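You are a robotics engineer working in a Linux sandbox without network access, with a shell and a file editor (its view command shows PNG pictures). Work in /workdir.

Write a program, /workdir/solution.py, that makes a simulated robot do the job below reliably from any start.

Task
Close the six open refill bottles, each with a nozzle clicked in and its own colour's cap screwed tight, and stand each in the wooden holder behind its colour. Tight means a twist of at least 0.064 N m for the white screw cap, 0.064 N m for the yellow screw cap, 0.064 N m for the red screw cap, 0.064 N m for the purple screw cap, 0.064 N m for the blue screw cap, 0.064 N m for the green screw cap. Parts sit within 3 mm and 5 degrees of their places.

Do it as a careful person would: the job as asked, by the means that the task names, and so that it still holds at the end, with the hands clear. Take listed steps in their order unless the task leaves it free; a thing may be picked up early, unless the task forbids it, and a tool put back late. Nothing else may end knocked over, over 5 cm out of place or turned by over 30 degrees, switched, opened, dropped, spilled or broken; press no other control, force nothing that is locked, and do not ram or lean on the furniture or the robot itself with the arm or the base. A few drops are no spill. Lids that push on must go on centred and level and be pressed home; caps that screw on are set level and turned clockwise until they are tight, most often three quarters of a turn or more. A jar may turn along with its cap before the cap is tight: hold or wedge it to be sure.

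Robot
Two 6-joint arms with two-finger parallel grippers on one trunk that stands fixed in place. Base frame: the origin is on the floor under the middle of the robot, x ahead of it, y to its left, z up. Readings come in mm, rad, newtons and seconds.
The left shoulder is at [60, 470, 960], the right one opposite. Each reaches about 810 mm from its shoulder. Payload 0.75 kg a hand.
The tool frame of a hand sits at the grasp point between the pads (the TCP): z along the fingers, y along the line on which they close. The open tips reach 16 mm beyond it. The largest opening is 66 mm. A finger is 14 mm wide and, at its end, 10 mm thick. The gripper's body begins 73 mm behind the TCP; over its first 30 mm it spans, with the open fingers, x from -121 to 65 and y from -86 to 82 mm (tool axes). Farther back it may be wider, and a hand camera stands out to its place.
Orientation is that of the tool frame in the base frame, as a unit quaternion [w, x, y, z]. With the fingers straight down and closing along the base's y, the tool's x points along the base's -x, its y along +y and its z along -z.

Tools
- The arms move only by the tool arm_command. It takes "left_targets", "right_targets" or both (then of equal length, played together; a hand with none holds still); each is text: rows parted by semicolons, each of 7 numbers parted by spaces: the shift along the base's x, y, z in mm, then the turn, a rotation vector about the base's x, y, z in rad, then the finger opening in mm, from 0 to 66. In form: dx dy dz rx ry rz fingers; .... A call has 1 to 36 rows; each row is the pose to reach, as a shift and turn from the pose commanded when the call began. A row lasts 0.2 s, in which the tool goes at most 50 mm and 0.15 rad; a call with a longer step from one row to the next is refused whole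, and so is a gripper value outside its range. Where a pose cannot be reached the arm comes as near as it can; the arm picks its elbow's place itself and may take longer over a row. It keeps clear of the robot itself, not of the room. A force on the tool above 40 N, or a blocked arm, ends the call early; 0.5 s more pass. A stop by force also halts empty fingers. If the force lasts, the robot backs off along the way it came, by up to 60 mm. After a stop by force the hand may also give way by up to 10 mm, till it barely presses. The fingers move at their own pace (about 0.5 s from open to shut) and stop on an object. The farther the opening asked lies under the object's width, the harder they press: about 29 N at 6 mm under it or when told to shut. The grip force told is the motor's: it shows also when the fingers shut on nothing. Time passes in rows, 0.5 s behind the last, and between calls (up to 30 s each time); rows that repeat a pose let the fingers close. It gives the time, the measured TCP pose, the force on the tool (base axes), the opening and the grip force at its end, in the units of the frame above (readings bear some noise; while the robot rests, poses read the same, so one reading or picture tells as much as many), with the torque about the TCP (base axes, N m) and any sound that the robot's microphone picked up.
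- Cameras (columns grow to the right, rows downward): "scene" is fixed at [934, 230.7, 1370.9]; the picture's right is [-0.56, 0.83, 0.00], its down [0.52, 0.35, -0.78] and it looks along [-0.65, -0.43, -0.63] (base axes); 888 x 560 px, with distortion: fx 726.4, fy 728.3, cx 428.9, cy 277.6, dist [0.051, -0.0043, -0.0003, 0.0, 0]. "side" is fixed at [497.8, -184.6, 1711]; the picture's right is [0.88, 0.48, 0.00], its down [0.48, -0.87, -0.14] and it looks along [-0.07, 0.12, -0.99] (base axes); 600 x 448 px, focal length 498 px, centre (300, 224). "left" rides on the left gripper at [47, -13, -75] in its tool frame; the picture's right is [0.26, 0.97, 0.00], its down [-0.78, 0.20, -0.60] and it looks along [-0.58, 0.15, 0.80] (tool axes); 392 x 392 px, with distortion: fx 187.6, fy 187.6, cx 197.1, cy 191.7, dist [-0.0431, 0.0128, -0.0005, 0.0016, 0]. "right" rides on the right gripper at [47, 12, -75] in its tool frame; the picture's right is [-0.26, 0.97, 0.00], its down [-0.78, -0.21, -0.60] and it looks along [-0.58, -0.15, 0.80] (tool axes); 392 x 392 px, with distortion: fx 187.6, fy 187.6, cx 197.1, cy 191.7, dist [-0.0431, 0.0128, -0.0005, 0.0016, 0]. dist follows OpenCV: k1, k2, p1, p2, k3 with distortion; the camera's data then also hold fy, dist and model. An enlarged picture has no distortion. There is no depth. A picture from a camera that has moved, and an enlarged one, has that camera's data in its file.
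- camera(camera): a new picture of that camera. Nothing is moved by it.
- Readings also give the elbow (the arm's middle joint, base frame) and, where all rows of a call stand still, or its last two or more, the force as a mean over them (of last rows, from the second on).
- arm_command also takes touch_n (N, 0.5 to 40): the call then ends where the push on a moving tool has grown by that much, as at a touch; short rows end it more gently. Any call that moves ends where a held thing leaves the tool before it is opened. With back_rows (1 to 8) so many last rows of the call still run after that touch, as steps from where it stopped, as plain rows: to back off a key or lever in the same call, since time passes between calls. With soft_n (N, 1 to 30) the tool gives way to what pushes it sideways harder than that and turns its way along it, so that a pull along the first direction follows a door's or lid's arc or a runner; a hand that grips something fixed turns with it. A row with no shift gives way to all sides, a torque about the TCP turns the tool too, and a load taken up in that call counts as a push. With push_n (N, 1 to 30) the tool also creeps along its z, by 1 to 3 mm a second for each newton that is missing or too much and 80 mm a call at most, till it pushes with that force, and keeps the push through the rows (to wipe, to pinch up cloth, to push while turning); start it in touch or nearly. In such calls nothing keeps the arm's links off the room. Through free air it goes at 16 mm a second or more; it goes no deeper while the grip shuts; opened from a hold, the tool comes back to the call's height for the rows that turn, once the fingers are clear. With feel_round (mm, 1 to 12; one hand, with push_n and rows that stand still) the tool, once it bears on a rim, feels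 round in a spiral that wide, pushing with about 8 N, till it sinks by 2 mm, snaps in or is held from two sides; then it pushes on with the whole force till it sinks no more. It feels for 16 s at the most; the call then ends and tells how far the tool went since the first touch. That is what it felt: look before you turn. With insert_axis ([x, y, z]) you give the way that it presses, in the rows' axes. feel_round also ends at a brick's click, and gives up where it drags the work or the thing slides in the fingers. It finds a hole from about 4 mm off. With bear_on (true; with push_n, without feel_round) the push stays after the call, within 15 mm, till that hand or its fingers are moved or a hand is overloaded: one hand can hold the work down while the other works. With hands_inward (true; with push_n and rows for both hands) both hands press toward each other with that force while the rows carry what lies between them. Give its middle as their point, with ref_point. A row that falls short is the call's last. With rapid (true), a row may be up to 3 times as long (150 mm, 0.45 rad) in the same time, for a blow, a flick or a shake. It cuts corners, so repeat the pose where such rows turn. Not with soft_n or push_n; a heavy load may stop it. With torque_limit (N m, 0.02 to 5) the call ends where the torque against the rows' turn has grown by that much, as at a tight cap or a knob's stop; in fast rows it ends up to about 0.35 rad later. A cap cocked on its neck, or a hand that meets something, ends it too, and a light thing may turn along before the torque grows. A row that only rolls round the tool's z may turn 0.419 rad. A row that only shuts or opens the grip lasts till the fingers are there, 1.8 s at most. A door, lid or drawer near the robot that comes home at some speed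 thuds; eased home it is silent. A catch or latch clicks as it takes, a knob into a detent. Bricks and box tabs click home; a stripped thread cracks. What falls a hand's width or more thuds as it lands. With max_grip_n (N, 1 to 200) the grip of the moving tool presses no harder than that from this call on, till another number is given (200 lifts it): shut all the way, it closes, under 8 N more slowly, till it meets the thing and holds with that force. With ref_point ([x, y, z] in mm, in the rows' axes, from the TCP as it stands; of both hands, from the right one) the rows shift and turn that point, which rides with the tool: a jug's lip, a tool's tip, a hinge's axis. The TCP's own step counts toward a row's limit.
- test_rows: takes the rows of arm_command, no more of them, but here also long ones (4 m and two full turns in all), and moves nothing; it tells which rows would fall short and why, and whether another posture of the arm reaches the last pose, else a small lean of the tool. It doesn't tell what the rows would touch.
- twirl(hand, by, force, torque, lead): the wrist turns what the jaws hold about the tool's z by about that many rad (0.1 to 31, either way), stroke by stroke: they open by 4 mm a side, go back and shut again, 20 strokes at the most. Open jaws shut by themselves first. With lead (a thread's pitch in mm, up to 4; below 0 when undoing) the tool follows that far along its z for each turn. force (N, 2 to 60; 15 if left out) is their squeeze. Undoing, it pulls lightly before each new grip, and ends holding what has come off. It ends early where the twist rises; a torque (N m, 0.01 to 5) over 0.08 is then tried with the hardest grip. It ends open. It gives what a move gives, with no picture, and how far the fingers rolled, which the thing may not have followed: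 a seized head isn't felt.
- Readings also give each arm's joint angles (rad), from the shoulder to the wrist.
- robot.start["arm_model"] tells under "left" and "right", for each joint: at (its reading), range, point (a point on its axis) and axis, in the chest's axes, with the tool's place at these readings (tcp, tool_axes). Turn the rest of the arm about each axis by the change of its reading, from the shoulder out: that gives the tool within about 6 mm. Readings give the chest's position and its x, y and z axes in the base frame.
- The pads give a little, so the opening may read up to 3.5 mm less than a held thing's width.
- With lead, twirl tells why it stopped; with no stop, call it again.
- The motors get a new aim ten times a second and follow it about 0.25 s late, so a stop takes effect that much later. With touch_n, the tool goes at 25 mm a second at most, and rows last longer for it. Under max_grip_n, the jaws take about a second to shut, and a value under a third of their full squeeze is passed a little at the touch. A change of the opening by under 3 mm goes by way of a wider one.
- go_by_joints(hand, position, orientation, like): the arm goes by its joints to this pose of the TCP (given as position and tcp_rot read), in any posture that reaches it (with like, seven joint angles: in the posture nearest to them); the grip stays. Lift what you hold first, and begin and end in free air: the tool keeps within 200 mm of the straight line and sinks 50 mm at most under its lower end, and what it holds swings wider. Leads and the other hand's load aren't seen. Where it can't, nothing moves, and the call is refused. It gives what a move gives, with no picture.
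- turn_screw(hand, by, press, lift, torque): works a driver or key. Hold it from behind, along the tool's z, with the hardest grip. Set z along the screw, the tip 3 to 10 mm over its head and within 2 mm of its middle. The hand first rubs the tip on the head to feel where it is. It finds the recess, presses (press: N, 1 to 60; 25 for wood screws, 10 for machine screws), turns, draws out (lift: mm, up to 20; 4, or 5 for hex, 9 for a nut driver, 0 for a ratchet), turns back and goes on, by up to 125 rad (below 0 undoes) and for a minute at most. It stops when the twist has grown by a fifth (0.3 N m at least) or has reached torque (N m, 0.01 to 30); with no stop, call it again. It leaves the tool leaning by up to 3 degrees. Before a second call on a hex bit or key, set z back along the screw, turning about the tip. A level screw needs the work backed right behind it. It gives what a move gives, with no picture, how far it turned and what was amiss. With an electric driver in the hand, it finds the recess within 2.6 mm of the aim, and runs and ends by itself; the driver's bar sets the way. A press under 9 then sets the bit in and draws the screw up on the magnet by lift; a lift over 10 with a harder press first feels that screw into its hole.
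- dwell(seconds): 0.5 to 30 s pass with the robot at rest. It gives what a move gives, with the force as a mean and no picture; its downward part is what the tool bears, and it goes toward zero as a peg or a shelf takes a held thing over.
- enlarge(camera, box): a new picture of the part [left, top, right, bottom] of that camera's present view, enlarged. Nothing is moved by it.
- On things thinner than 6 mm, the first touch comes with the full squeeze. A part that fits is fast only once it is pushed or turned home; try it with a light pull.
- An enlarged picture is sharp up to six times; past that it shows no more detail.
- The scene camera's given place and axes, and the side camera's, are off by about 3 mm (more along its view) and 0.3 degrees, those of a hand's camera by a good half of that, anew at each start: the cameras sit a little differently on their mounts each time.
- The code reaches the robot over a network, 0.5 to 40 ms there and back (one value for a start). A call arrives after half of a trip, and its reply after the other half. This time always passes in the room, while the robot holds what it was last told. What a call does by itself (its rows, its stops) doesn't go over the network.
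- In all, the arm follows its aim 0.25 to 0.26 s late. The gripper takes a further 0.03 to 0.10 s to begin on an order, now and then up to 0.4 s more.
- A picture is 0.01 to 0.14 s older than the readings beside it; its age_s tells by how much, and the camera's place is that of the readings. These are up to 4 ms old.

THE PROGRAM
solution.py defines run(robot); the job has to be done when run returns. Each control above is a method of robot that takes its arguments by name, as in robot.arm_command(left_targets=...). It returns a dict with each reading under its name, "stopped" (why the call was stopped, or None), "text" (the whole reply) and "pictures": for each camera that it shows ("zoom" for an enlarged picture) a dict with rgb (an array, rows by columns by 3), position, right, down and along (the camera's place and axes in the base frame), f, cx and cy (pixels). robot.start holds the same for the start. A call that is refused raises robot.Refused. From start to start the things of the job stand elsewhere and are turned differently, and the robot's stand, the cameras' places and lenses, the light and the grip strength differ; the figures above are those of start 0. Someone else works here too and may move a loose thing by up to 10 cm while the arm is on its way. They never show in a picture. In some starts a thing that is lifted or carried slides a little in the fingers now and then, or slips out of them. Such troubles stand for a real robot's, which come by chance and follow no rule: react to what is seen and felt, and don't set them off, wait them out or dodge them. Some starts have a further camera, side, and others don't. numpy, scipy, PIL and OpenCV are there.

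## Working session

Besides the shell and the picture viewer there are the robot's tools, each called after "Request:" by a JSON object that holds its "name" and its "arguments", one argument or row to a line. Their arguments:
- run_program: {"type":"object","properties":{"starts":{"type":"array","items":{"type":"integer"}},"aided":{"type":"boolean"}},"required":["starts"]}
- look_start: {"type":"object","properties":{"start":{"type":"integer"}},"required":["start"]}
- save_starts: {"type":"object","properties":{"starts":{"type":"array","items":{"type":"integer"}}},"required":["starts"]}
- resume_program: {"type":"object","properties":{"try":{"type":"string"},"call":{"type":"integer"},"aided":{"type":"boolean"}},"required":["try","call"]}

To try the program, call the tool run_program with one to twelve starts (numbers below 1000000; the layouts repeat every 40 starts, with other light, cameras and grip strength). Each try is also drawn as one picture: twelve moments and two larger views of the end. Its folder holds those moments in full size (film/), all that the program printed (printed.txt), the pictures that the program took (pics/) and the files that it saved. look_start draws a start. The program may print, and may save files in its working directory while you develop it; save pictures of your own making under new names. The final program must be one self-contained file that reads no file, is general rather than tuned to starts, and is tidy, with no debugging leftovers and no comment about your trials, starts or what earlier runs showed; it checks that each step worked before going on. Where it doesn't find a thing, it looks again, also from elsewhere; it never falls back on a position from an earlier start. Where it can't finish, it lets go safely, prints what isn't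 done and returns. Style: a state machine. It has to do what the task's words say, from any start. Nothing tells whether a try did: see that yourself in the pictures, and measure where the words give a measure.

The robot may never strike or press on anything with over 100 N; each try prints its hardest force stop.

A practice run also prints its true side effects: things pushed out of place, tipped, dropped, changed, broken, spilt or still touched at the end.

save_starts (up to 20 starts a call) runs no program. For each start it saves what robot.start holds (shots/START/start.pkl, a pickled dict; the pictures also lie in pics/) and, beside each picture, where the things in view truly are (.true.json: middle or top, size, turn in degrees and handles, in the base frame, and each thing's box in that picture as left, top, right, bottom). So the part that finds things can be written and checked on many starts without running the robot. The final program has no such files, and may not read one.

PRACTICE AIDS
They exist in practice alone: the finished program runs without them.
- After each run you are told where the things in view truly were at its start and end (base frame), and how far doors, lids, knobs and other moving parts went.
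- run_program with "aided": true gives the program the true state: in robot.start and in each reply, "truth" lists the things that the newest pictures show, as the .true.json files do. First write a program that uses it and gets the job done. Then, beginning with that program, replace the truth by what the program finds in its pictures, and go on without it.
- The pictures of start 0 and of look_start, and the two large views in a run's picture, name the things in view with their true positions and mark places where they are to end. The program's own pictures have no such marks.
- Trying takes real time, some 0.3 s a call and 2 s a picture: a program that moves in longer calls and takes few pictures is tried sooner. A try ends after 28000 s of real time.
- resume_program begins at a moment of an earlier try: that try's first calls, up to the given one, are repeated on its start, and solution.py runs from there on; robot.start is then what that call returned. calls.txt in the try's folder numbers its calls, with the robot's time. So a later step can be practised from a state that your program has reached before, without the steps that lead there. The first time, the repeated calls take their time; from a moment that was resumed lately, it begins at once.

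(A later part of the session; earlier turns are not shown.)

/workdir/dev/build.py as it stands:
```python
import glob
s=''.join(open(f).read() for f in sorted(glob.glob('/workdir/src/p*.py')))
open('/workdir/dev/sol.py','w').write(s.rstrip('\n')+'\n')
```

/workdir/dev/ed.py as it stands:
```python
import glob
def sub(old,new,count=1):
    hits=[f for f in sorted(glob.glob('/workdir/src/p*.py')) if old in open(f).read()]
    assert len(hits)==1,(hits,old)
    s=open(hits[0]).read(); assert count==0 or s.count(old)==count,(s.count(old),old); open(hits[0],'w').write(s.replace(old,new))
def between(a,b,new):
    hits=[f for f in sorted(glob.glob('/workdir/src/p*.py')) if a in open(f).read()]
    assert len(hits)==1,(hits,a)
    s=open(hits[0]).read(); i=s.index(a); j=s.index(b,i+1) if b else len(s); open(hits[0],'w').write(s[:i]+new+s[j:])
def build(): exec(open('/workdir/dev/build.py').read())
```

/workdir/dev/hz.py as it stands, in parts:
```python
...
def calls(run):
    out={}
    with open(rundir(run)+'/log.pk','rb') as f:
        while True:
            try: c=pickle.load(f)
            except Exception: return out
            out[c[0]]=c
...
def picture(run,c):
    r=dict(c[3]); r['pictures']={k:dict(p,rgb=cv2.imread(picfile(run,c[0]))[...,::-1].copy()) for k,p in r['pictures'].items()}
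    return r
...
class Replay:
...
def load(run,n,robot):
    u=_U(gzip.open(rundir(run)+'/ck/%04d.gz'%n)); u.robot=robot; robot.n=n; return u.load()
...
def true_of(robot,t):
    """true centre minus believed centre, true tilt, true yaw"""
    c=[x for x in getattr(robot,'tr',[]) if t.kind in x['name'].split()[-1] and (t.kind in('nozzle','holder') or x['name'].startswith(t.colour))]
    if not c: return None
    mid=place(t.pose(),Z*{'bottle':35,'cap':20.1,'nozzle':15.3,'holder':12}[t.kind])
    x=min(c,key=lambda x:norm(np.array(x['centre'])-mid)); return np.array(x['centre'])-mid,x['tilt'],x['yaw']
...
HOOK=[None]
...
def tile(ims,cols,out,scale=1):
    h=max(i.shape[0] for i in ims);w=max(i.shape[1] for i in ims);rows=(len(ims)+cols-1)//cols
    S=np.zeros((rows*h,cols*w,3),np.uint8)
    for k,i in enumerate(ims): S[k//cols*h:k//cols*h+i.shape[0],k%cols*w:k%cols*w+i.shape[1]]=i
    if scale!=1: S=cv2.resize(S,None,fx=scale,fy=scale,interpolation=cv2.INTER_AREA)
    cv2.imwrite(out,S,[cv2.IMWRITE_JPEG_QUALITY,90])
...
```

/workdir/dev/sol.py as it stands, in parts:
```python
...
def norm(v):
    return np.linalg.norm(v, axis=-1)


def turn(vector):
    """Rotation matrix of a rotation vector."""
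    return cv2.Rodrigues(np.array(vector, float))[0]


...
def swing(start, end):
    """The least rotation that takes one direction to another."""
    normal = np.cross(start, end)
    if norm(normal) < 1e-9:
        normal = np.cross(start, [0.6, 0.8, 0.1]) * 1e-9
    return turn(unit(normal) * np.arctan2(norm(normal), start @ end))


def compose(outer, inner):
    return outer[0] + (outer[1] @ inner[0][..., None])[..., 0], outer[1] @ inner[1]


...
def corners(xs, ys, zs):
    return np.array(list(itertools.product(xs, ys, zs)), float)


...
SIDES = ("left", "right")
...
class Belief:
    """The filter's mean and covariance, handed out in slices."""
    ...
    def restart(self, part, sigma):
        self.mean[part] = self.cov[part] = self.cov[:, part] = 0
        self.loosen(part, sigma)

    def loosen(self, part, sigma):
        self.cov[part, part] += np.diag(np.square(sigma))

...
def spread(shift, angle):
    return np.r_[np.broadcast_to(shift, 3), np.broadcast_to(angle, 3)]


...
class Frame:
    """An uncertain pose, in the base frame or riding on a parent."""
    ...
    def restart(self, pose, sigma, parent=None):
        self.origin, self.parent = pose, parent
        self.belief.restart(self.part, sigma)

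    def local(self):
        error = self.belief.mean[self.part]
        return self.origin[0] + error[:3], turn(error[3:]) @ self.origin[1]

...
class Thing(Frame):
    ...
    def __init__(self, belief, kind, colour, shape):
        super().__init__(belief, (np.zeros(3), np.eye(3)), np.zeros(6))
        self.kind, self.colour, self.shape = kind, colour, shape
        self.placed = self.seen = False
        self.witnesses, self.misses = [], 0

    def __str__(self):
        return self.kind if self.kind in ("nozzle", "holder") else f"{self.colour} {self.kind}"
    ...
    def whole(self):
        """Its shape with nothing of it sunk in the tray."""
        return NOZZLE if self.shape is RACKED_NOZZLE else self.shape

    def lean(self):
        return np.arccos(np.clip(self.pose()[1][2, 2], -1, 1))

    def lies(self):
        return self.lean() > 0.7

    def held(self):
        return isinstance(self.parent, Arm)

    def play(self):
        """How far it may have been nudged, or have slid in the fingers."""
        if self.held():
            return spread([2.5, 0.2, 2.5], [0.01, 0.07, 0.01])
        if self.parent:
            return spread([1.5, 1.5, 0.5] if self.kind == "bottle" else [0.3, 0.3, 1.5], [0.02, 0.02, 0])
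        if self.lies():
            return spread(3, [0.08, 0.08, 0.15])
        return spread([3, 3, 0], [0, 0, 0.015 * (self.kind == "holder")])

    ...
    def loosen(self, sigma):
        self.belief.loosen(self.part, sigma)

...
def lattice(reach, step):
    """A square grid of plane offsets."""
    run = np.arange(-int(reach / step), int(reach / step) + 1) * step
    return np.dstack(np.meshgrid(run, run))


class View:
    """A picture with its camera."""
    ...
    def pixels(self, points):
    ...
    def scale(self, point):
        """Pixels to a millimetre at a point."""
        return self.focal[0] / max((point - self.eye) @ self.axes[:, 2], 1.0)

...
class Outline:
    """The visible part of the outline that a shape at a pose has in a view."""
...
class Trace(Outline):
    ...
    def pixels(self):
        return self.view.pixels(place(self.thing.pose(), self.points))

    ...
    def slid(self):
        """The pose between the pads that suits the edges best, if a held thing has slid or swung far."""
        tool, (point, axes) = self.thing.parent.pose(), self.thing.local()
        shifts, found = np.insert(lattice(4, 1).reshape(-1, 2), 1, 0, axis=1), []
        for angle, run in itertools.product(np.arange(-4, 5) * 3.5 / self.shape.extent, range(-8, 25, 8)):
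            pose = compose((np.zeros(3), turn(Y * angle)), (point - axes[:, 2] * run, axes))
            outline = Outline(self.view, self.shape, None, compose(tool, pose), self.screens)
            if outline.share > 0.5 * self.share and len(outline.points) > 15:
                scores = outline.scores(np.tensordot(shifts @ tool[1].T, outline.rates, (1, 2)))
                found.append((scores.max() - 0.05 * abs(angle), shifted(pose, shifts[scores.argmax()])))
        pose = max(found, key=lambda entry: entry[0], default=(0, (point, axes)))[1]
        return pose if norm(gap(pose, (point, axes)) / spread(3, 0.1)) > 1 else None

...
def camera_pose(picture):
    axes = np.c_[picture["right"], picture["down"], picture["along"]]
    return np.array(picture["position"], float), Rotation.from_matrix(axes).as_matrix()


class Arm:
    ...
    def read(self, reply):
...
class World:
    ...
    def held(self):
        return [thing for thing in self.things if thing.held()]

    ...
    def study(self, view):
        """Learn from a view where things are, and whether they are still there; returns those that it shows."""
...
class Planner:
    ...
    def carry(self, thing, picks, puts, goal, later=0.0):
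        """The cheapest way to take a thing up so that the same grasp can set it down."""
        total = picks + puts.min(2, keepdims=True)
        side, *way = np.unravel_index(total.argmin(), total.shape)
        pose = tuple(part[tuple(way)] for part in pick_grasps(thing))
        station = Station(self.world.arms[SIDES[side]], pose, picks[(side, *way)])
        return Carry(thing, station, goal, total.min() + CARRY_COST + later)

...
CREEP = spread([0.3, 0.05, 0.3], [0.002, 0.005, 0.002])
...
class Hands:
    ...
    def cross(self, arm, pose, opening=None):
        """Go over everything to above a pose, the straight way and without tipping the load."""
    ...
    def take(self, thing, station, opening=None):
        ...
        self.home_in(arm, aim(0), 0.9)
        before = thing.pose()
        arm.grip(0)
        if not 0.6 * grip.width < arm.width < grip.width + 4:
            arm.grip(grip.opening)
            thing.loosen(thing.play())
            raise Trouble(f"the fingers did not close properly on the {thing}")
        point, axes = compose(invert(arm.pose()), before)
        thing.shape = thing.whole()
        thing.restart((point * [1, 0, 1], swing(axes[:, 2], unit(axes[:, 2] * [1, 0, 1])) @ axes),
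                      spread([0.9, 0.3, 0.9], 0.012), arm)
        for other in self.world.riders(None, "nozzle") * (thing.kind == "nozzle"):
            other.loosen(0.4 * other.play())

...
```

View /workdir/view/a.jpg

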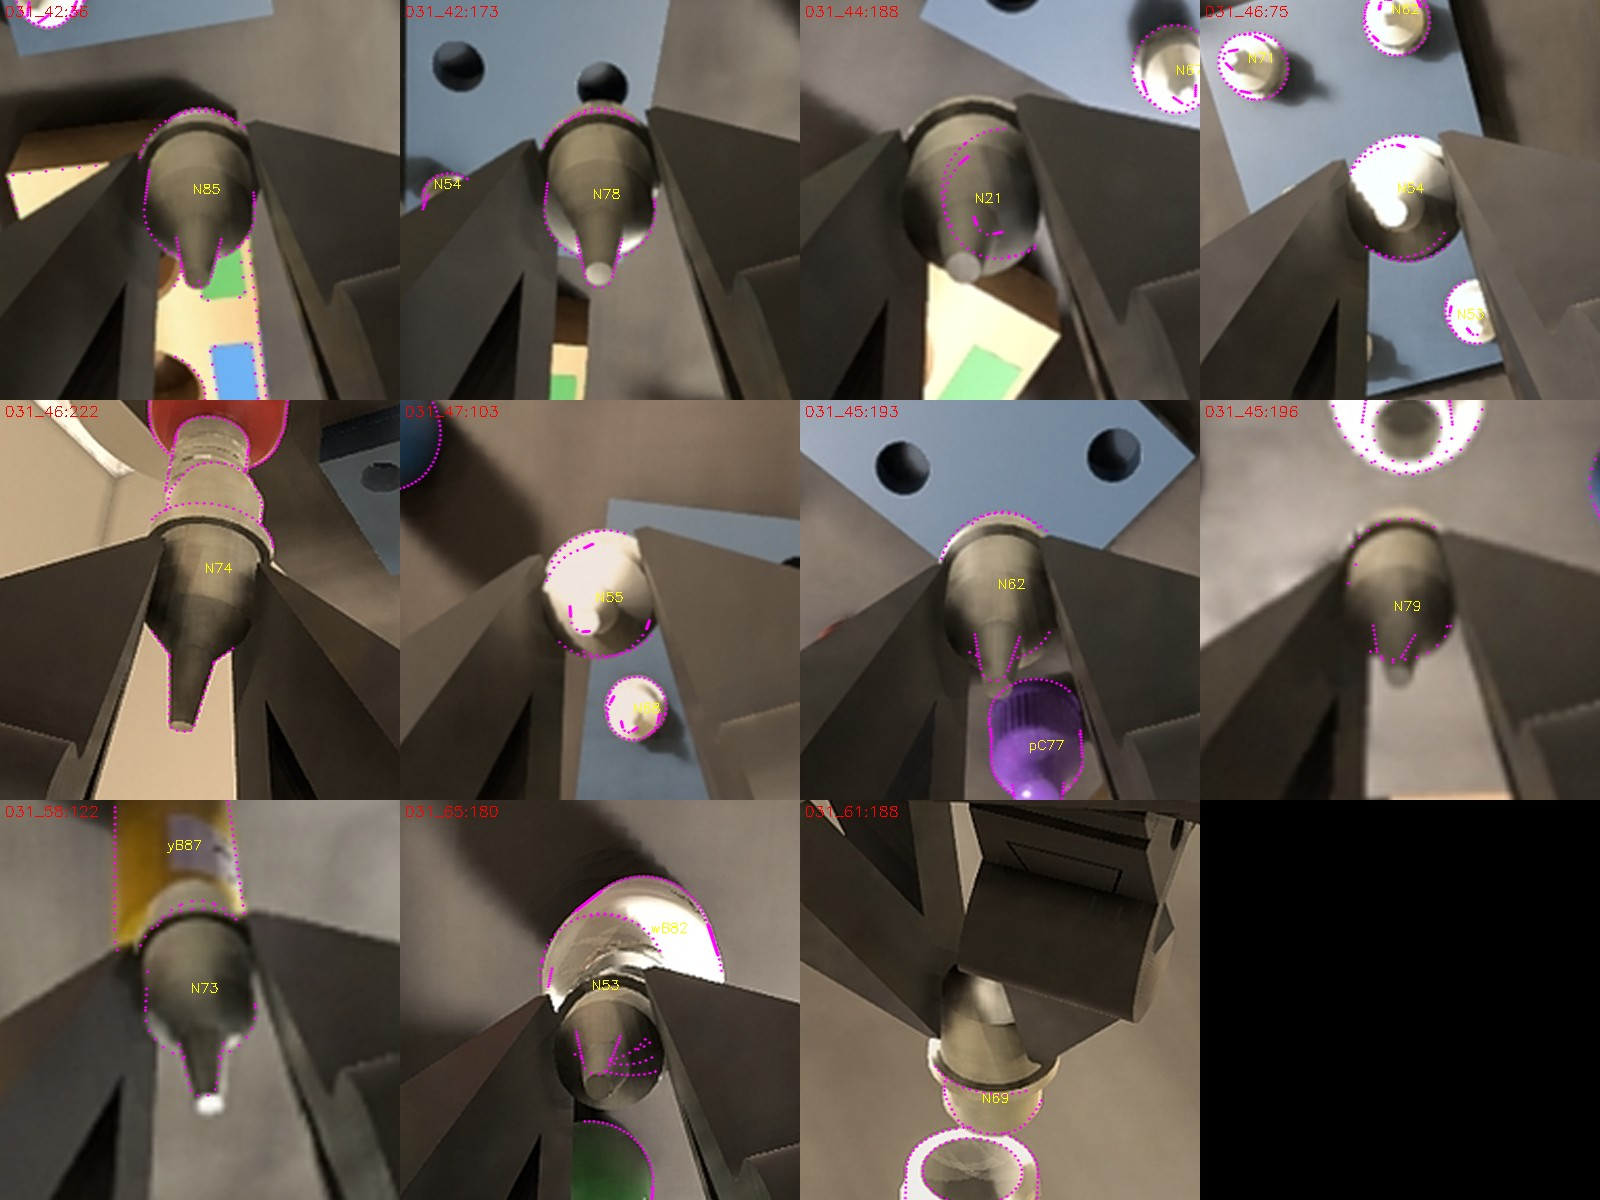

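```bash
cd /workdir/dev; nproc; free -g | head -2; cat > inhand.py <<'E'
"""passive replay of deliveries up to the first sink: error of the held thing against its partner"""
from hz import *
import re, multiprocessing as mp
def jobs(runs,kind):
    for d in sorted(sum((glob.glob('/workdir/runs/%s_*'%r) for r in runs),[])):
        run=os.path.basename(d)[:3]+'_'+d.split('start')[1]; cur=None
        for l in open(d+'/trace.txt'):
            if l.startswith('=='): cur=int(l.split()[1]) if l.split()[2]=='deliver' else None; ok=False
            if cur and re.match(r'  put (\w+ )?%s to (\w+ bottle|holder)'%kind,l): ok=True
            if cur and ok and l.startswith('   sink'): yield run,cur,int(l.split()[1]); cur=None
def one(a):
    run,c,e=a; R=Replay(run); job=load(run,c,R); W=job.world; t=W.held()[0]; arm=t.parent; goal=job.carry.goal; k=0; fit=[]
    if not hasattr(t,'shaky'):
        for x in W.things: x.shaky=False
    if t.lies(): return None
    HOOK[0]=lambda W,view,fits: fit.extend(round(100*f) for tr,f in fits.items() if tr.thing is t)
    for n in range(c+1,e):
        call=R.c[n]; r=call[3]
        if 'truth' in r: R.tr=r['truth']
        R.n=n
        if r.get('pictures'):
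            if k<2: t.loosen(CREEP); k+=1
            r=picture(run,call); W.study(View(list(r['pictures'].values())[0],W.cameras[call[2]['camera']]))
        elif arm.side+'_targets' in call[2]: arm.read(r)
        else: W.arms[[s for s in SIDES if s!=arm.side][0]].read(r)
    a,b=true_of(R,t),true_of(R,goal.carrier)
    if a is None or b is None or norm(a[0])>25: return None
    return run,c,a[0]-b[0],a[1],np.degrees(t.lean()),fit
if __name__=='__main__':
    cv2.setNumThreads(1)
    with mp.Pool(int(os.environ.get('P',4))) as p: res=[r for r in p.map(one,list(jobs(sys.argv[2:],sys.argv[1])),1) if r]
    E=np.array([r[2] for r in res]); D=np.array([r[3]-r[4] for r in res])
    for r in res:
        if norm(r[2][:2])>1.9 or abs(r[2][2])>1.9 or abs(r[3]-r[4])>2.5: print(r[0],r[1],r[2].round(1),r[3],round(r[4],1),r[5])
    print(len(res),'rms',np.sqrt((E**2).mean(0)),'mean',E.mean(0),'tilt rms',np.sqrt((D**2).mean()).round(2),'median fit',np.median(sum((r[5] for r in res),[])),'looks',np.mean([len(r[5]) for r in res]))
E
export OMP_NUM_THREADS=1 OPENBLAS_NUM_THREADS=1; time python3 inhand.py nozzle 031
```

```text
2
               total        used        free      shared  buff/cache   available
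Mem:               3           0           3           0           0           3
031_44 79 [ 0.1 -0.5  2.3] 1 0.3 [83, 88, 16, 65, 65, 85, 60, 81, 76]
031_45 191 [ 0.2 -0.2 -3.5] 10 0.1 [63, 62, 64, 79, 11, 86, 55, 26, 44, 63, 48, 28, 23, 69]
031_46 37 [-0.4 -1.   2.9] 2 0.3 [83, 63, 20, 81, 65, 57, 73, 50, 70]
031_56 119 [ 0.3 -0.1  2. ] 9 0.1 [87, 48, 65, 80, 72, 73, 73, 79]
031_61 39 [0.7 1.4 2.6] 1 0.3 [81, 60, 46, 68, 73, 58, 74, 32, 52]
031_61 178 [-0.6 -1.3 -2.6] 6 0.1 [75, 79, 47, 72, 0, 69, 57, 54, 13, 13]
031_65 89 [-0.1 -2.6  3.2] 1 0.5 [61, 42, 58, 66, 47, 73, 27, 79, 10]
031_65 187 [ 0.6  0.1 -0.6] 9 0.2 [27, 61, 62, 57, 61, 18, 64, 51, 49, 55, 52, 42, 52]
031_72 78 [-0.3  1.5  2.8] 0 0.1 [48, 28, 58, 50, 28, 40, 73, 76, 65, 20, 65, 40, 64]
031_72 117 [-0.8 -1.7 -4.9] 5 0.1 [75, 66, 22, 64, 59, 68, 76, 12, 50]
52 rms [0.52 0.76 1.43] mean [-0.02  0.01  0.34] tilt rms 2.51 median fit 68.0 looks 9.23076923076923
real	2m42.554s
user	5m14.044s
sys	0m6.005s
```

```bash
cd /workdir/dev; cat > /tmp/e1.py <<'E'
import sys; sys.path.insert(0,'/workdir/dev')
from ed import *
sub('''        self.placed = self.seen = False
        self.witnesses, self.misses = [], 0

    def __str__''','''        self.placed = self.seen = self.shaky = False
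        self.witnesses, self.misses = [], 0

    def __str__''')
sub('''        """How far it may have been nudged, or have slid in the fingers."""
        if self.held():
            return spread([2.5, 0.2, 2.5], [0.01, 0.07, 0.01])
''','''        """How far it may have been nudged, or have slid in the fingers; only a shaky hold lets it swing."""
        if self.held() and self.shaky:
            return spread([2.5, 0.2, 2.5], [0.01, 0.07, 0.01])
        if self.held():
            return spread(0.3 + 2.2 * abs(self.local()[1][:, 2]), [0.005, 0.015, 0.005])
''')
between('''        tool, (point, axes) = self.thing.parent.pose(), self.thing.local()''','''            outline = Outline(self.view, self.shape, None, compose(tool''','''        tool, (point, axes), shaky = self.thing.parent.pose(), self.thing.local(), self.thing.shaky
        shifts, found = corners(range(-4, 5) if shaky else (0,), (0,), range(-4, 5)) @ swing(Z, axes[:, 2]).T, []
        for angle, run in itertools.product(np.arange(-4, 5) * 3.5 / self.shape.extent if shaky else (0,),
                                            range(0, int(self.shape.extent), 8)):
            pose = compose((np.zeros(3), turn(Y * angle)), (point - axes[:, 2] * run, axes))
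''')
sub('''        shifts, found = corners(range(-4, 5) if shaky else (0,), (0,), range(-4, 5)) @ swing(Z, axes[:, 2]).T, []
''','''        ways = np.array([np.cross(Y, axes[:, 2]) * shaky, axes[:, 2]])
        shifts, found = lattice(4, 1).reshape(-1, 2) @ ways, []
''')
sub('''        thing.shape = thing.whole()
        thing.restart(''','''        thing.shape, thing.shaky = thing.whole(), thing.lies()
        thing.restart(''')
build()
E
python3 /tmp/e1.py; export OMP_NUM_THREADS=1 OPENBLAS_NUM_THREADS=1 P=2; time python3 inhand.py nozzle 031
```

```text
031_44 79 [-0.  -0.4  2.2] 1 0.2 [83, 88, 16, 65, 65, 80, 60, 81, 74]
031_46 37 [-0.1 -0.9  3.2] 2 1.6 [83, 63, 81, 65, 57, 73, 50, 70]
031_61 39 [0.6 1.  3. ] 1 0.9 [81, 60, 68, 73, 58, 74, 32, 51]
031_65 187 [ 1.  -0.6 -0.1] 9 18.7 [27, 49, 24, 0, 61, 0, 9, 65, 41, 22, 84]
031_72 78 [-0.3  1.1  3.4] 0 0.5 [48, 63, 5, 52, 30, 44, 94, 61, 77, 77, 45, 64]
031_72 117 [-0.1 -0.7 -5.2] 5 4.2 [75, 66, 22, 64, 74, 66, 80, 16, 18]
52 rms [0.52 0.58 1.29] mean [0.02 0.03 0.4 ] tilt rms 1.42 median fit 69.0 looks 8.76923076923077
real	2m25.111s
user	4m42.066s
sys	0m3.078s
```

```bash
cd /workdir/dev; awk '/^== 187 deliver/,/sink/' ../runs/031_start65/trace.txt | cut -c1-130|uniq -w 20; awk '/^== 117 deliver/,/sink/' ../runs/031_start72/trace.txt | cut -c1-130 |uniq -w 20;  awk '/^== 78 deliver/,/sink/' ../runs/031_start72/trace.txt | cut -c1-130|uniq -w 20; awk '/^== 37 deliver/,/sink/' ../runs/031_start46/trace.txt | cut -c1-130|uniq -w 20; awk '/^== 39 deliver/,/sink/' ../runs/031_start61/trace.txt | cut -c1-130|uniq -w 20
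```

```text
== 187 deliver ('white', 'nozzle') t=377 real=1301 cpu=262
  put nozzle to white bottle [ 382. -172.  812.]
    pic 188 right f428 H95~ gB32~ wB80 gC91~ wC89~ N27~
    pic 190 right f188 H62~ rB82 yB77~ gB85~ bB90 gC67 wC67 N57 N97 N93 N93
    pic 191 scene f2090 H85 rB43~ yB82~ gB75 bB85 pB76 wB81 rC66~ gC66 bC50~ wC84 N18~
   settle 192 [ 1.87 -0.94  0.75] [-0.06 -0.15  0.17] fz 1.1
    pic 193 right f451 rB67~ gB80~ wB71~ gC80~ N51
    pic 194 scene f3905 gB80 pB70 wB75 gC59 bC63~ wC60~ N49~
   peer N:[2.3 3.1 -0.3]t8/2 wB:[2.0 3.4 0.0]t0/0 local [-4.85  0.69 26.37] [24.43 -0.74]
   settle 196 [ 0.5   0.09 -0.27] [-0.07 -0.08  0.05] fz -0.3
    pic 197 right f432 rB61~ gB74~ wB61~ gC73~ N52
    pic 198 scene f3907 gB79 pB66 wB77 gC58 bC71~ wC59~ N42~
   peer N:[2.6 3.5 -0.6]t9/0 wB:[2.0 3.4 0.0]t0/0 local [-4.83  0.58 26.23] [24.52 -0.56]
   settle 198 [ 0.39 -0.13 -0.25] [ 0.12 -0.21 -0.  ] fz -0.3
   sink 199 6.9 True [ 1.2  -0.25  6.91] f [-1.1 -0.9  5.3]
== 117 deliver ('yellow', 'nozzle') t=283 real=1066 cpu=217
  put nozzle to yellow bottle [442.  61. 812.]
    pic 119 right f404 rB70~ N70 N75 N70
    pic 121 right f188 H54~ yB89 rC89 N66
    pic 122 scene f2445 H91~ yB87 gB84~ pB83 rC78 wC56 N22~
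   settle 125 [ 0.38 -0.61  0.6 ] [ 0.17  0.1  -0.18] fz 0.7
    pic 126 right f371 H82~ yB87 rC79 N59
    pic 127 scene f4201 H86~ yB87 pB88 rC63 wC58~ N68~
   peer N:[-0.6 2.8 -1.0]t1/0 yB:[-0.3 3.3 0.1]t0/0 local [11.2  -0.1  26.74] [-24.05  -0.06]
   settle 128 [-0.24  0.06 -0.66] [-0.21  0.14  0.08] fz 1.3
    pic 129 right f367 H76~ yB88 rC76 N76
    pic 130 scene f4209 H86~ yB87 pB87 rC63 wC49~ N12~
   peer N:[-0.7 2.3 0.2]t1/4 yB:[-0.3 3.3 0.1]t0/0 local [11.18 -0.11 27.02] [-27.09  -0.13]
   settle 133 [-0.23 -0.28  1.03] [ 0.06 -0.02  0.22] fz -0.8
   sink 134 6.9 True [1.05 1.02 5.79] f [0.  0.3 1.8]
== 78 deliver ('red', 'nozzle') t=239 real=945 cpu=200
  put nozzle to red bottle [ 440. -265.  812.]
    pic 80 right f401 bB86 N67 N82 N48~ N72 N76
    pic 82 right f188 H65~ rB82 bB89~ yC74 pC62 N90 N91 N58~ N100~ N81 N90
    pic 83 scene f1825 rB91 bB76~ yC83 gC51 pC59 N70 N69 N28~ N73 N74 N79
   settle 85 [-0.5  -0.8  -1.96] [-0.24  0.16  0.1 ] fz -0.1
    pic 86 right f402 rB71 bB83~ yC74 pC64~ N69~ N73~ N76 N100
    pic 87 scene f3645 rB86 yC73 pC55 N76~ N71
   peer N:[-0.6 3.9 0.2]t1/0 rB:[0.1 3.8 0.0]t0/0 local [ 3.29  0.03 26.01] [0.61 0.02]
   settle 88 [-0.34  0.04  1.54] [-0.04  0.38  0.1 ] fz 0.8
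    pic 89 right f400 rB75 bB87~ yC80 pC38~ N75~ N65~ N80 N96
    pic 90 scene f3645 rB86 yC75 pC61 N40~ N73
   peer N:[0.7 5.7 2.7]t1/0 rB:[0.1 3.8 0.0]t0/0 local [ 4.34  0.   26.87] [0.72 0.15]
   settle 91 [ 0.29  0.48 -0.66] [ 0.02 -0.07  0.11] fz -0.2
   sink 92 6.9 True [2.2  1.64 5.78] f [0.6 0.  3.8]
== 37 deliver ('blue', 'nozzle') t=76 real=196 cpu=33
  put nozzle to blue bottle [411. -73. 812.]
    pic 39 right f411 yC86 N59 N73 N83~ N67 N71
    pic 42 right f188 rB82~ gB80 bB87 pB47~ wB67 yC89 gC82~ bC89 pC69~ wC86 N69 N83 N85~ N63~ N89 N81
    pic 43 scene f2178 H88~ rB82 gB77 bB84 pB80 wB85 yC75 gC68 bC82 pC72 wC30~ N71 N73 N73 N81~ N77 N70
   settle 44 [-0.72  0.9   1.9 ] [ 0.19 -0.48  0.17] fz 0.8
    pic 45 right f409 bB83 wB42 yC66 gC80~ bC59~ pC79~ N85~ N65~
    pic 46 scene f4324 rB94~ bB88 wB81 yC70 gC60 pC58 N94 N57~
   peer N:[-5.4 3.2 0.4]t0/0 bB:[-5.6 2.0 0.1]t0/0 local [ 3.73  0.02 26.79] [-0.08  0.01]
   settle 48 [-0.36 -0.32  0.46] [ 0.01  0.3  -0.08] fz -1.4
    pic 49 right f402 bB83 wB54~ yC73 gC89~ bC53~ pC77~ N97~ N73~
    pic 50 scene f4362 rB97~ bB85 wB83 yC70 gC64 pC51 N94 N50~
   peer N:[-5.6 1.7 3.1]t0/1 bB:[-5.6 2.0 0.1]t0/0 local [ 4.56 -0.01 27.68] [-1.47  0.13]
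   settle 52 [ 0.43  0.06 -0.75] [-0.2   0.21 -0.28] fz -0.9
   sink 53 6.9 True [1.51 0.81 5.94] f [1.3 1.4 1.3]
== 39 deliver ('white', 'nozzle') t=77 real=244 cpu=42
  put nozzle to white bottle [ 539. -175.  812.]
    pic 41 right f409 N68 N73 N68 N69 N81~
    pic 43 right f188 H65~ rB80~ bB84 wB77 rC100~ gC54 bC86 wC67 N94 N83 N92 N60~
    pic 44 scene f2183 H81~ rB12~ gB64~ bB89 wB85 gC63 bC71 N63 N84 N68~
   settle 46 [ 0.4  -0.7  -0.26] [ 0.27 -0.09 -0.2 ] fz -0.5
    pic 47 right f413 H86~ bB76 wB79 gC61~ N73~
    pic 48 scene f4360 H77~ gB65~ bB84~ wB83 gC68 N58~
   peer N:[0.1 5.0 0.8]t1/0 wB:[1.1 5.2 0.0]t0/0 local [ 2.2  -0.12 26.85] [-0.06  0.35]
   settle 51 [ 0.1   0.25 -0.99] [-0.18  0.17 -0.28] fz -1.2
    pic 52 right f407 H52~ bB72 wB64 gC74~ N74~
    pic 53 scene f4360 H78~ gB76~ bB86~ wB84 gC72 N32~
   peer N:[2.2 6.9 3.8]t1/1 wB:[1.1 5.2 0.0]t0/0 local [ 2.93 -0.16 27.53] [-0.7   0.53]
   settle 55 [ 0.3  -0.4  -0.47] [ 0.15 -0.22 -0.05] fz -1.1
   sink 56 6.9 True [-0.42 -0.34  3.07] f [-3.6 -3.6  3.9]
```

```bash
cd /workdir/dev; python3 - <<'E'
from hz import *
C=calls('031_45'); print([k for k in C[220][3] ], [k for k in C[220][3]['pictures']['zoom']]); print(C[220][3]['text'][:300]); print([k for k in C[196][3] ])
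def tool(r,s):
    w,*v=r[s+'_tcp_rot']; return np.array(r[s+'_position']),Rotation.from_quat([*v,w]).as_matrix()
rows=[]
for run in ('031_45','031_61','031_72','031_46'):
    C=calls(run); first=None; lastdz=0; prev=None
    for n,c in sorted(C.items()):
        r=c[3]
        if isinstance(r,str): continue
        if 'right_targets' in c[2]:
            first=None; z=r['right_position'][2]; lastdz=z-prev if prev else 0; prev=z; t0=r['clock']; fz=r['right_force'][2]; pos=r['right_position']
        elif c[2].get('camera')=='right':
            p=np.array(list(r['pictures'].values())[0]['position'])
            if first is None: first=(n,p)
            else: rows.append((run,n,n-first[0],round(lastdz,1),fz,(p-first[1]).round(1).tolist(),r.get('clock'),[round(v) for v in pos]))
for r in rows[::3][:40]: print(*r)
E
```

```text
['stopped', 'text', '2.12 times; it has an f, cx and cy of its own', 'truth', 'pictures'] ['position', 'right', 'down', 'along', 'f', 'cx', 'cy', 'age_s']
2.12 times; it has an f, cx and cy of its own
['stopped', 'text', 'taken', 'truth', 'pictures']
031_45 22 1 -39.4 -1.5 [0.8, 0.8, 0.1] None [373, -201, 969]
031_45 84 3 -1.4 -1.2 [-0.2, -0.7, -0.4] None [454, 1, 854]
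031_45 222 2 0.3 -1.4 [-0.1, 0.4, 1.5] None [455, -134, 843]
031_61 22 1 -40.5 -1.3 [0.9, 0.8, 0.0] None [453, -259, 968]
031_61 212 2 1.1 -1.7 [0.5, 0.1, 1.7] None [526, -3, 850]
031_61 408 1 -24.0 1.2 [0.0, 0.0, -0.1] None [634, -306, 782]
031_61 447 1 -25.9 1.3 [0.1, 0.0, -0.1] None [637, -306, 785]
031_72 22 1 -36.5 -0.3 [0.6, 0.4, 0.2] None [367, -207, 970]
031_72 233 2 -0.6 0.6 [0.0, 0.1, 0.0] None [428, -132, 853]
031_46 22 1 2.7 -0.3 [0.0, 0.1, 0.1] None [300, -97, 971]
```

```bash
cd /workdir/dev; cat lay.py; ls ../shots | tr '\n' ' '; python3 - <<'E'
import json,glob,os
for s in sorted(map(int,os.listdir('/workdir/shots'))):
    seen={}
    for f in glob.glob(f'/workdir/shots/{s}/pics/*.true.json'):
        d=json.load(open(f)); d=d if isinstance(d,list) else d.get('things',d)
        for x in d: seen[(x['name'],tuple(x['centre']))]=x
    L=[(x['name'],x['centre'],x['tilt']) for x in seen.values() if x.get('tilt',0)>20]
    n=sum('nozzle' in k[0] for k in seen)
    if L or n!=6: print(s,n,L)
E
```

```text
from dv import *
L={}
for n in range(40):
    T={}
    for cam in ('scene','side','left','right'):
        for t in json.load(open(f'/workdir/shots/{n}/pics/000_{cam}.true.json'))['things']:
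            T[(t['name'],tuple(t['centre']))]=t
    L[n]=list(T.values())
pickle.dump(L,open('layouts.pkl','wb'))
import collections
print([len(v) for v in L.values()]); print(collections.Counter(t['name'] for v in L.values() for t in v))
0 1 10 11 12 13 14 15 16 17 18 19 2 20 21 22 23 24 25 26 27 28 29 3 30 31 32 33 34 35 36 37 38 39 4 5 6 7 8 9 0 5 []
1 5 []
2 5 []
3 5 []
4 5 []
5 5 []
6 5 []
7 5 []
8 5 []
9 5 []
10 5 []
11 5 []
12 5 []
13 5 []
14 5 []
15 5 []
16 5 [('dropper nozzle', [412.0, -293.0, 756.0], 98)]
17 5 [('dropper nozzle', [445.0, -430.0, 756.0], 98)]
18 5 []
19 5 []
20 5 []
21 5 []
22 5 []
23 5 []
24 5 []
25 5 []
26 5 []
27 5 []
28 5 []
29 5 []
30 5 []
31 5 []
32 5 [('dropper nozzle', [456.0, -299.0, 756.0], 98)]
33 5 []
34 5 []
35 5 []
36 5 []
37 5 []
38 5 []
39 5 []
```

```bash
cd /workdir; for s in 56 57 72; do echo "--- $s"; grep -v "^    pic\|settle\|bear\|peer\|sink\|grip\|  arm\|world\|^   !" runs/031_start$s/trace.txt | grep -v "== [0-9]* \(screw\|take\|deliver\)\|stroke" | cut -c1-150 | awk '/plan_nozzle|PRINT|search|take nozzle/' | tail -32; done
```

```text
--- 56
== 28 search None t=73 real=215 cpu=47
== 33 plan_nozzle ('red', 'nozzle') t=81 real=267 cpu=56
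  take nozzle right at [ 452. -256.  755.] tilt 8 q [ 0.54  0.54  1.79 -0.09  0.7  -2.58] cost 3.7
== 66 plan_nozzle ('yellow', 'nozzle') t=132 real=410 cpu=77
  take nozzle right at [ 486. -252.  755.] tilt 24 q [0.29 0.67 1.62 0.56 0.87 1.35] cost 4.2
== 108 plan_nozzle ('purple', 'nozzle') t=184 real=533 cpu=92
  take nozzle right at [ 481. -218.  755.] tilt 16 q [ 0.63  0.62  1.65 -0.32  0.71 -2.12] cost 3.9
== 144 plan_nozzle ('white', 'nozzle') t=228 real=652 cpu=107
  take nozzle right at [ 447. -220.  755.] tilt 8 q [ 0.62  0.59  1.7  -0.14  0.77 -2.25] cost 3.7
== 179 plan_nozzle ('blue', 'nozzle') t=268 real=787 cpu=128
  take nozzle right at [ 486. -286.  755.] tilt 8 q [0.36 0.59 1.69 0.13 0.76 2.33] cost 4.0
PRINT Trouble: the nozzle is no longer where it was.
== 197 search ('blue', 'nozzle') t=296 real=854 cpu=137
PRINT Trouble: the nozzle is no longer where it was.
== 240 search ('blue', 'nozzle') t=458 real=1453 cpu=287
== 277 plan_nozzle ('green', 'nozzle') t=536 real=1640 cpu=330
PRINT Trouble: there is no way to carry the nozzle to its place.
== 342 plan_nozzle ('green', 'nozzle') t=610 real=1803 cpu=344
PRINT Trouble: there is no way to carry the nozzle to its place.
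== 460 plan_nozzle ('green', 'nozzle') t=760 real=2088 cpu=368
PRINT Trouble: there is no way to carry the nozzle to its place.
== 501 plan_nozzle ('green', 'nozzle') t=811 real=2190 cpu=378
PRINT Trouble: there is no way to carry the nozzle to its place.
== 645 plan_nozzle ('green', 'nozzle') t=999 real=2536 cpu=417
PRINT Trouble: there is no way to carry the nozzle to its place.
== 690 plan_nozzle ('green', 'nozzle') t=1070 real=2643 cpu=430
PRINT Trouble: there is no way to carry the nozzle to its place.
== 804 plan_nozzle ('green', 'nozzle') t=1229 real=2914 cpu=453
PRINT Trouble: there is no way to carry the nozzle to its place.
PRINT Not done: the green bottle has no nozzle clicked in.
--- 57
== 25 search None t=60 real=196 cpu=35
PRINT The nozzle was not found.
== 119 plan_nozzle ('white', 'nozzle') t=356 real=1127 cpu=242
  take nozzle right at [ 454. -309.  755.] tilt 0 q [0.35 0.56 1.75 0.06 0.85 0.27] cost 3.7
== 153 plan_nozzle ('yellow', 'nozzle') t=397 real=1236 cpu=260
  take nozzle right at [ 452. -344.  755.] tilt 0 q [0.28 0.52 1.82 0.06 0.82 0.2 ] cost 3.7
== 193 plan_nozzle ('red', 'nozzle') t=433 real=1330 cpu=270
  take nozzle right at [ 485. -346.  755.] tilt 0 q [ 0.26  0.59  1.7   0.06  0.88 -2.34] cost 4.0
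== 229 plan_nozzle ('purple', 'nozzle') t=471 real=1420 cpu=280
  take nozzle right at [ 481. -379.  755.] tilt 0 q [ 0.19  0.56  1.75  0.06  0.85 -2.41] cost 4.1
== 268 plan_nozzle ('blue', 'nozzle') t=512 real=1507 cpu=291
  take nozzle right at [ 484. -311.  755.] tilt 0 q [0.32 0.61 1.65 0.06 0.9  2.75] cost 4.1
== 312 plan_nozzle ('green', 'nozzle') t=556 real=1602 cpu=301
PRINT Trouble: there is no nozzle for the green bottle.
== 386 plan_nozzle ('green', 'nozzle') t=638 real=1773 cpu=321
PRINT Trouble: there is no nozzle for the green bottle.
PRINT Trouble: the white bottle slipped out of the fingers.
== 489 search ('white', 'shelve') t=772 real=1991 cpu=338
PRINT Trouble: there is no way to carry the white bottle to its place.
PRINT Trouble: there is no way to carry the yellow cap to its place.
== 520 plan_nozzle ('green', 'nozzle') t=818 real=2091 cpu=360
PRINT Trouble: there is no nozzle for the green bottle.
PRINT Trouble: there is no way to carry the white bottle to its place.
PRINT Trouble: there is no way to carry the yellow cap to its place.
== 638 plan_nozzle ('green', 'nozzle') t=952 real=2305 cpu=380
PRINT Trouble: there is no nozzle for the green bottle.
PRINT Trouble: there is no way to carry the white bottle to its place.
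--- 72
== 104 plan_nozzle ('yellow', 'nozzle') t=266 real=1035 cpu=213
  take nozzle right at [ 505. -268.  755.] tilt 24 q [ 0.56  0.89  1.15 -0.33  1.4   2.3 ] cost 3.6
== 144 plan_nozzle ('purple', 'nozzle') t=309 real=1134 cpu=224
  take nozzle right at [ 535. -305.  755.] tilt 16 q [ 0.23  0.7   1.48  0.35  0.9  -1.49] cost 4.2
== 180 plan_nozzle ('blue', 'nozzle') t=346 real=1237 cpu=236
  take nozzle right at [ 535. -272.  755.] tilt 0 q [ 0.4   0.8   1.28  0.    1.08 -1.11] cost 3.4
== 214 plan_nozzle ('white', 'nozzle') t=379 real=1323 cpu=249
  take nozzle right at [ 535. -240.  755.] tilt 0 q [ 0.46  0.84  1.18  0.    1.13 -1.05] cost 3.4
== 246 plan_nozzle ('green', 'nozzle') t=408 real=1409 cpu=261
PRINT Trouble: there is no way to carry the nozzle to its place.
== 284 plan_nozzle ('green', 'nozzle') t=455 real=1507 cpu=273
PRINT Trouble: there is no way to carry the nozzle to its place.
== 404 plan_nozzle ('green', 'nozzle') t=596 real=1773 cpu=293
  take nozzle right at [ 472. -306.  758.] tilt 34 q [ 0.62  0.51  2.13 -1.39  0.46 -1.05] cost 2.7
PRINT Trouble: the fingers did not close properly on the nozzle.
== 422 plan_nozzle ('green', 'nozzle') t=613 real=1797 cpu=295
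  take nozzle right at [ 472. -306.  758.] tilt 34 q [ 0.62  0.51  2.13 -1.38  0.46 -1.06] cost 2.7
PRINT Trouble: the right arm was stopped: stopped in row 1 (right hand): the force on the tool passed its limit at 41 N (the readings are from after t
== 437 plan_nozzle ('green', 'nozzle') t=625 real=1816 cpu=297
  take nozzle right at [ 475. -311.  758.] tilt 34 q [ 0.61  0.51  2.13 -1.38  0.46 -1.06] cost 2.3
PRINT Trouble: the fingers did not close properly on the nozzle.
== 456 plan_nozzle ('green', 'nozzle') t=639 real=1835 cpu=299
  take nozzle right at [ 475. -311.  758.] tilt 34 q [ 0.61  0.51  2.13 -1.38  0.46 -1.06] cost 2.3
PRINT Trouble: the fingers did not close properly on the nozzle.
== 474 plan_nozzle ('green', 'nozzle') t=652 real=1855 cpu=301
  take nozzle right at [ 476. -307.  758.] tilt 34 q [ 0.59  0.5   2.15 -1.49  0.4  -1.05] cost 2.3
PRINT Trouble: the nozzle is no longer where it was.
== 478 search ('green', 'nozzle') t=654 real=1864 cpu=304
PRINT The nozzle was not found.
PRINT Trouble: the yellow cap does not get tight.
PRINT Trouble: the yellow cap does not get tight.
PRINT Trouble: the yellow cap does not get tight.
```

```bash
cd /workdir/dev; python3 - <<'E'
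from hz import *
ims=[]
for s,p in ((16,(412,-293,756)),(17,(445,-430,756)),(32,(456,-299,756))):
    st=pickle.load(open(f'/workdir/shots/{s}/start.pkl','rb'))
    for cam in ('side','scene'):
        pic=st['pictures'][cam]; b=Belief(); v=View(pic,Frame(b,camera_pose(pic),np.zeros(6)))
        c=v.pixels(np.array(p,float)); r=int(110*v.scale(np.array(p,float)))
        im=cv2.copyMakeBorder(v.rgb[...,::-1],300,300,300,300,0); c=(c+300).astype(int)
        im=cv2.resize(im[c[1]-r:c[1]+r,c[0]-r:c[0]+r],(450,450),interpolation=cv2.INTER_CUBIC); cv2.putText(im,f'{s} {cam}',(4,16),0,.6,(0,0,255),2); ims.append(im)
tile(ims[0::2]+ims[1::2],3,'/workdir/view/a.jpg')
E
```

```text
(no output)
```

View /workdir/view/a.jpg

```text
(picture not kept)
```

```bash
cd /workdir; awk '/^== 404 take/,/^== 478 /' runs/031_start72/trace.txt | cut -c1-140 | uniq -w 14 | head -50; cd dev; python3 - <<'E'
from hz import *
C=calls('031_72'); last=None
for n in range(404,480):
    r=C[n][3]; x=[(x['centre'],x['tilt'],x['yaw']) for x in r.get('truth',[]) if 'nozzle' in x['name'] and x['centre'][2]<790]
    if x!=last or r.get('right_grasp_force',0)>5: print(n,r.get('right_position'),r.get('right_grip_width'),r.get('right_force'),x)
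    last=x
E
```

```text
== 404 take ('green', 'nozzle') t=596 real=1773 cpu=294
  take nozzle right at [ 472. -306.  758.] tilt 34 q [ 0.62  0.51  2.13 -1.39  0.46 -1.05] cost 2.7
    pic 407 right f188 H70~ yC76~ pC76 N97
    pic 408 scene f1870 H83~ pC45~ N74
    pic 410 right f644 N100
   peer N:[0.1 3.7 -0.1]t98/98
   settle 411 [-0.35 -0.97  1.93] [-0.54 -0.08  0.06] fz 12.4
    pic 412 right f528 N94
   peer N:[0.1 3.7 -0.1]t98/98
   settle 419 [0.92 0.37 1.72] [ 0.02 -0.38  0.22] fz 20.0
   ! 420 stopped in row 1 (right hand): the force on the tool passed its limit at 40 N (the readings are from after the stop); the commanded
   grip 420 0 w 23.1 0.0
   ! 421 None ['stops so far: 1, the hardest at 40 N']
   grip 421 30.0 w 29.7 0.1
PRINT Trouble: the fingers did not close properly on the nozzle.
== 421 recover ('green', 'nozzle') t=612 real=1795 cpu=295
   ! 422 None ['stops so far: 1, the hardest at 40 N']
== 422 plan_nozzle ('green', 'nozzle') t=613 real=1797 cpu=295
== 422 take ('green', 'nozzle') t=613 real=1797 cpu=295
  take nozzle right at [ 472. -306.  758.] tilt 34 q [ 0.62  0.51  2.13 -1.38  0.46 -1.06] cost 2.7
   ! 423 None ['stops so far: 1, the hardest at 40 N']
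    pic 424 right f188 H72~ yC90~ pC89 N100
    pic 425 scene f1865 H83~ pC58 N76
   ! 426 None ['stops so far: 1, the hardest at 40 N']
    pic 427 right f654 N98
   peer N:[-0.3 3.0 -0.2]t98/98
   ! 428 None ['stops so far: 1, the hardest at 40 N']
   settle 428 [-0.89  0.33  1.54] [ 0.03 -0.14 -0.56] fz 14.0
    pic 429 right f527 N96
   peer N:[-0.3 3.1 -0.2]t98/98
   ! 430 None ['stops so far: 1, the hardest at 40 N']
   ! 431 None ['stops so far: 1, the hardest at 40 N']
   ! 432 None ['stops so far: 1, the hardest at 40 N']
   ! 433 None ['stops so far: 1, the hardest at 40 N']
   ! 434 None ['stops so far: 1, the hardest at 40 N']
   ! 435 None ['stops so far: 1, the hardest at 40 N']
   ! 436 stopped in row 1 (right hand): the force on the tool passed its limit at 41 N (the readings are from after the stop); the commanded
   settle 436 [0.56 2.31 2.17] [ 0.13 -0.45  0.17] fz 6.7
PRINT Trouble: the right arm was stopped: stopped in row 1 (right hand): the force on the tool passed its limit at 41 N (the readings are fr
== 436 recover ('green', 'nozzle') t=624 real=1814 cpu=297
   ! 437 None ['stops so far: 2, the hardest at 41 N']
== 437 plan_nozzle ('green', 'nozzle') t=625 real=1816 cpu=297
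== 437 take ('green', 'nozzle') t=625 real=1816 cpu=298
  take nozzle right at [ 475. -311.  758.] tilt 34 q [ 0.61  0.51  2.13 -1.38  0.46 -1.06] cost 2.3
   ! 438 None ['stops so far: 2, the hardest at 41 N']
   ! 439 None ['stops so far: 2, the hardest at 41 N']
    pic 440 right f188 H70~ yC87~ pC80 N92
    pic 441 scene f1859 H84~ pC61 N75
   ! 442 None ['stops so far: 2, the hardest at 41 N']
    pic 443 right f661 N100
404 None None None [([457.0, -299.0, 756.0], 98, -68.0)]
420 [449.5, -299.7, 768.2] 23.1 [-0.1, 0.6, -0.2] [([460.0, -304.0, 756.0], 98, -28.0)]
454 [452.6, -304.6, 767.7] 17.8 [0.5, 0.3, 0.4] [([461.0, -301.0, 756.0], 98, -87.0)]
472 [452.1, -303.2, 767.6] 26.8 [0.0, -0.4, 3.4] [([458.0, -305.0, 756.0], 98, 10.0)]
473 [452.3, -303.1, 767.7] 29.7 [0.3, 0.4, -0.1] [([459.0, -304.0, 756.0], 98, -31.0)]
```

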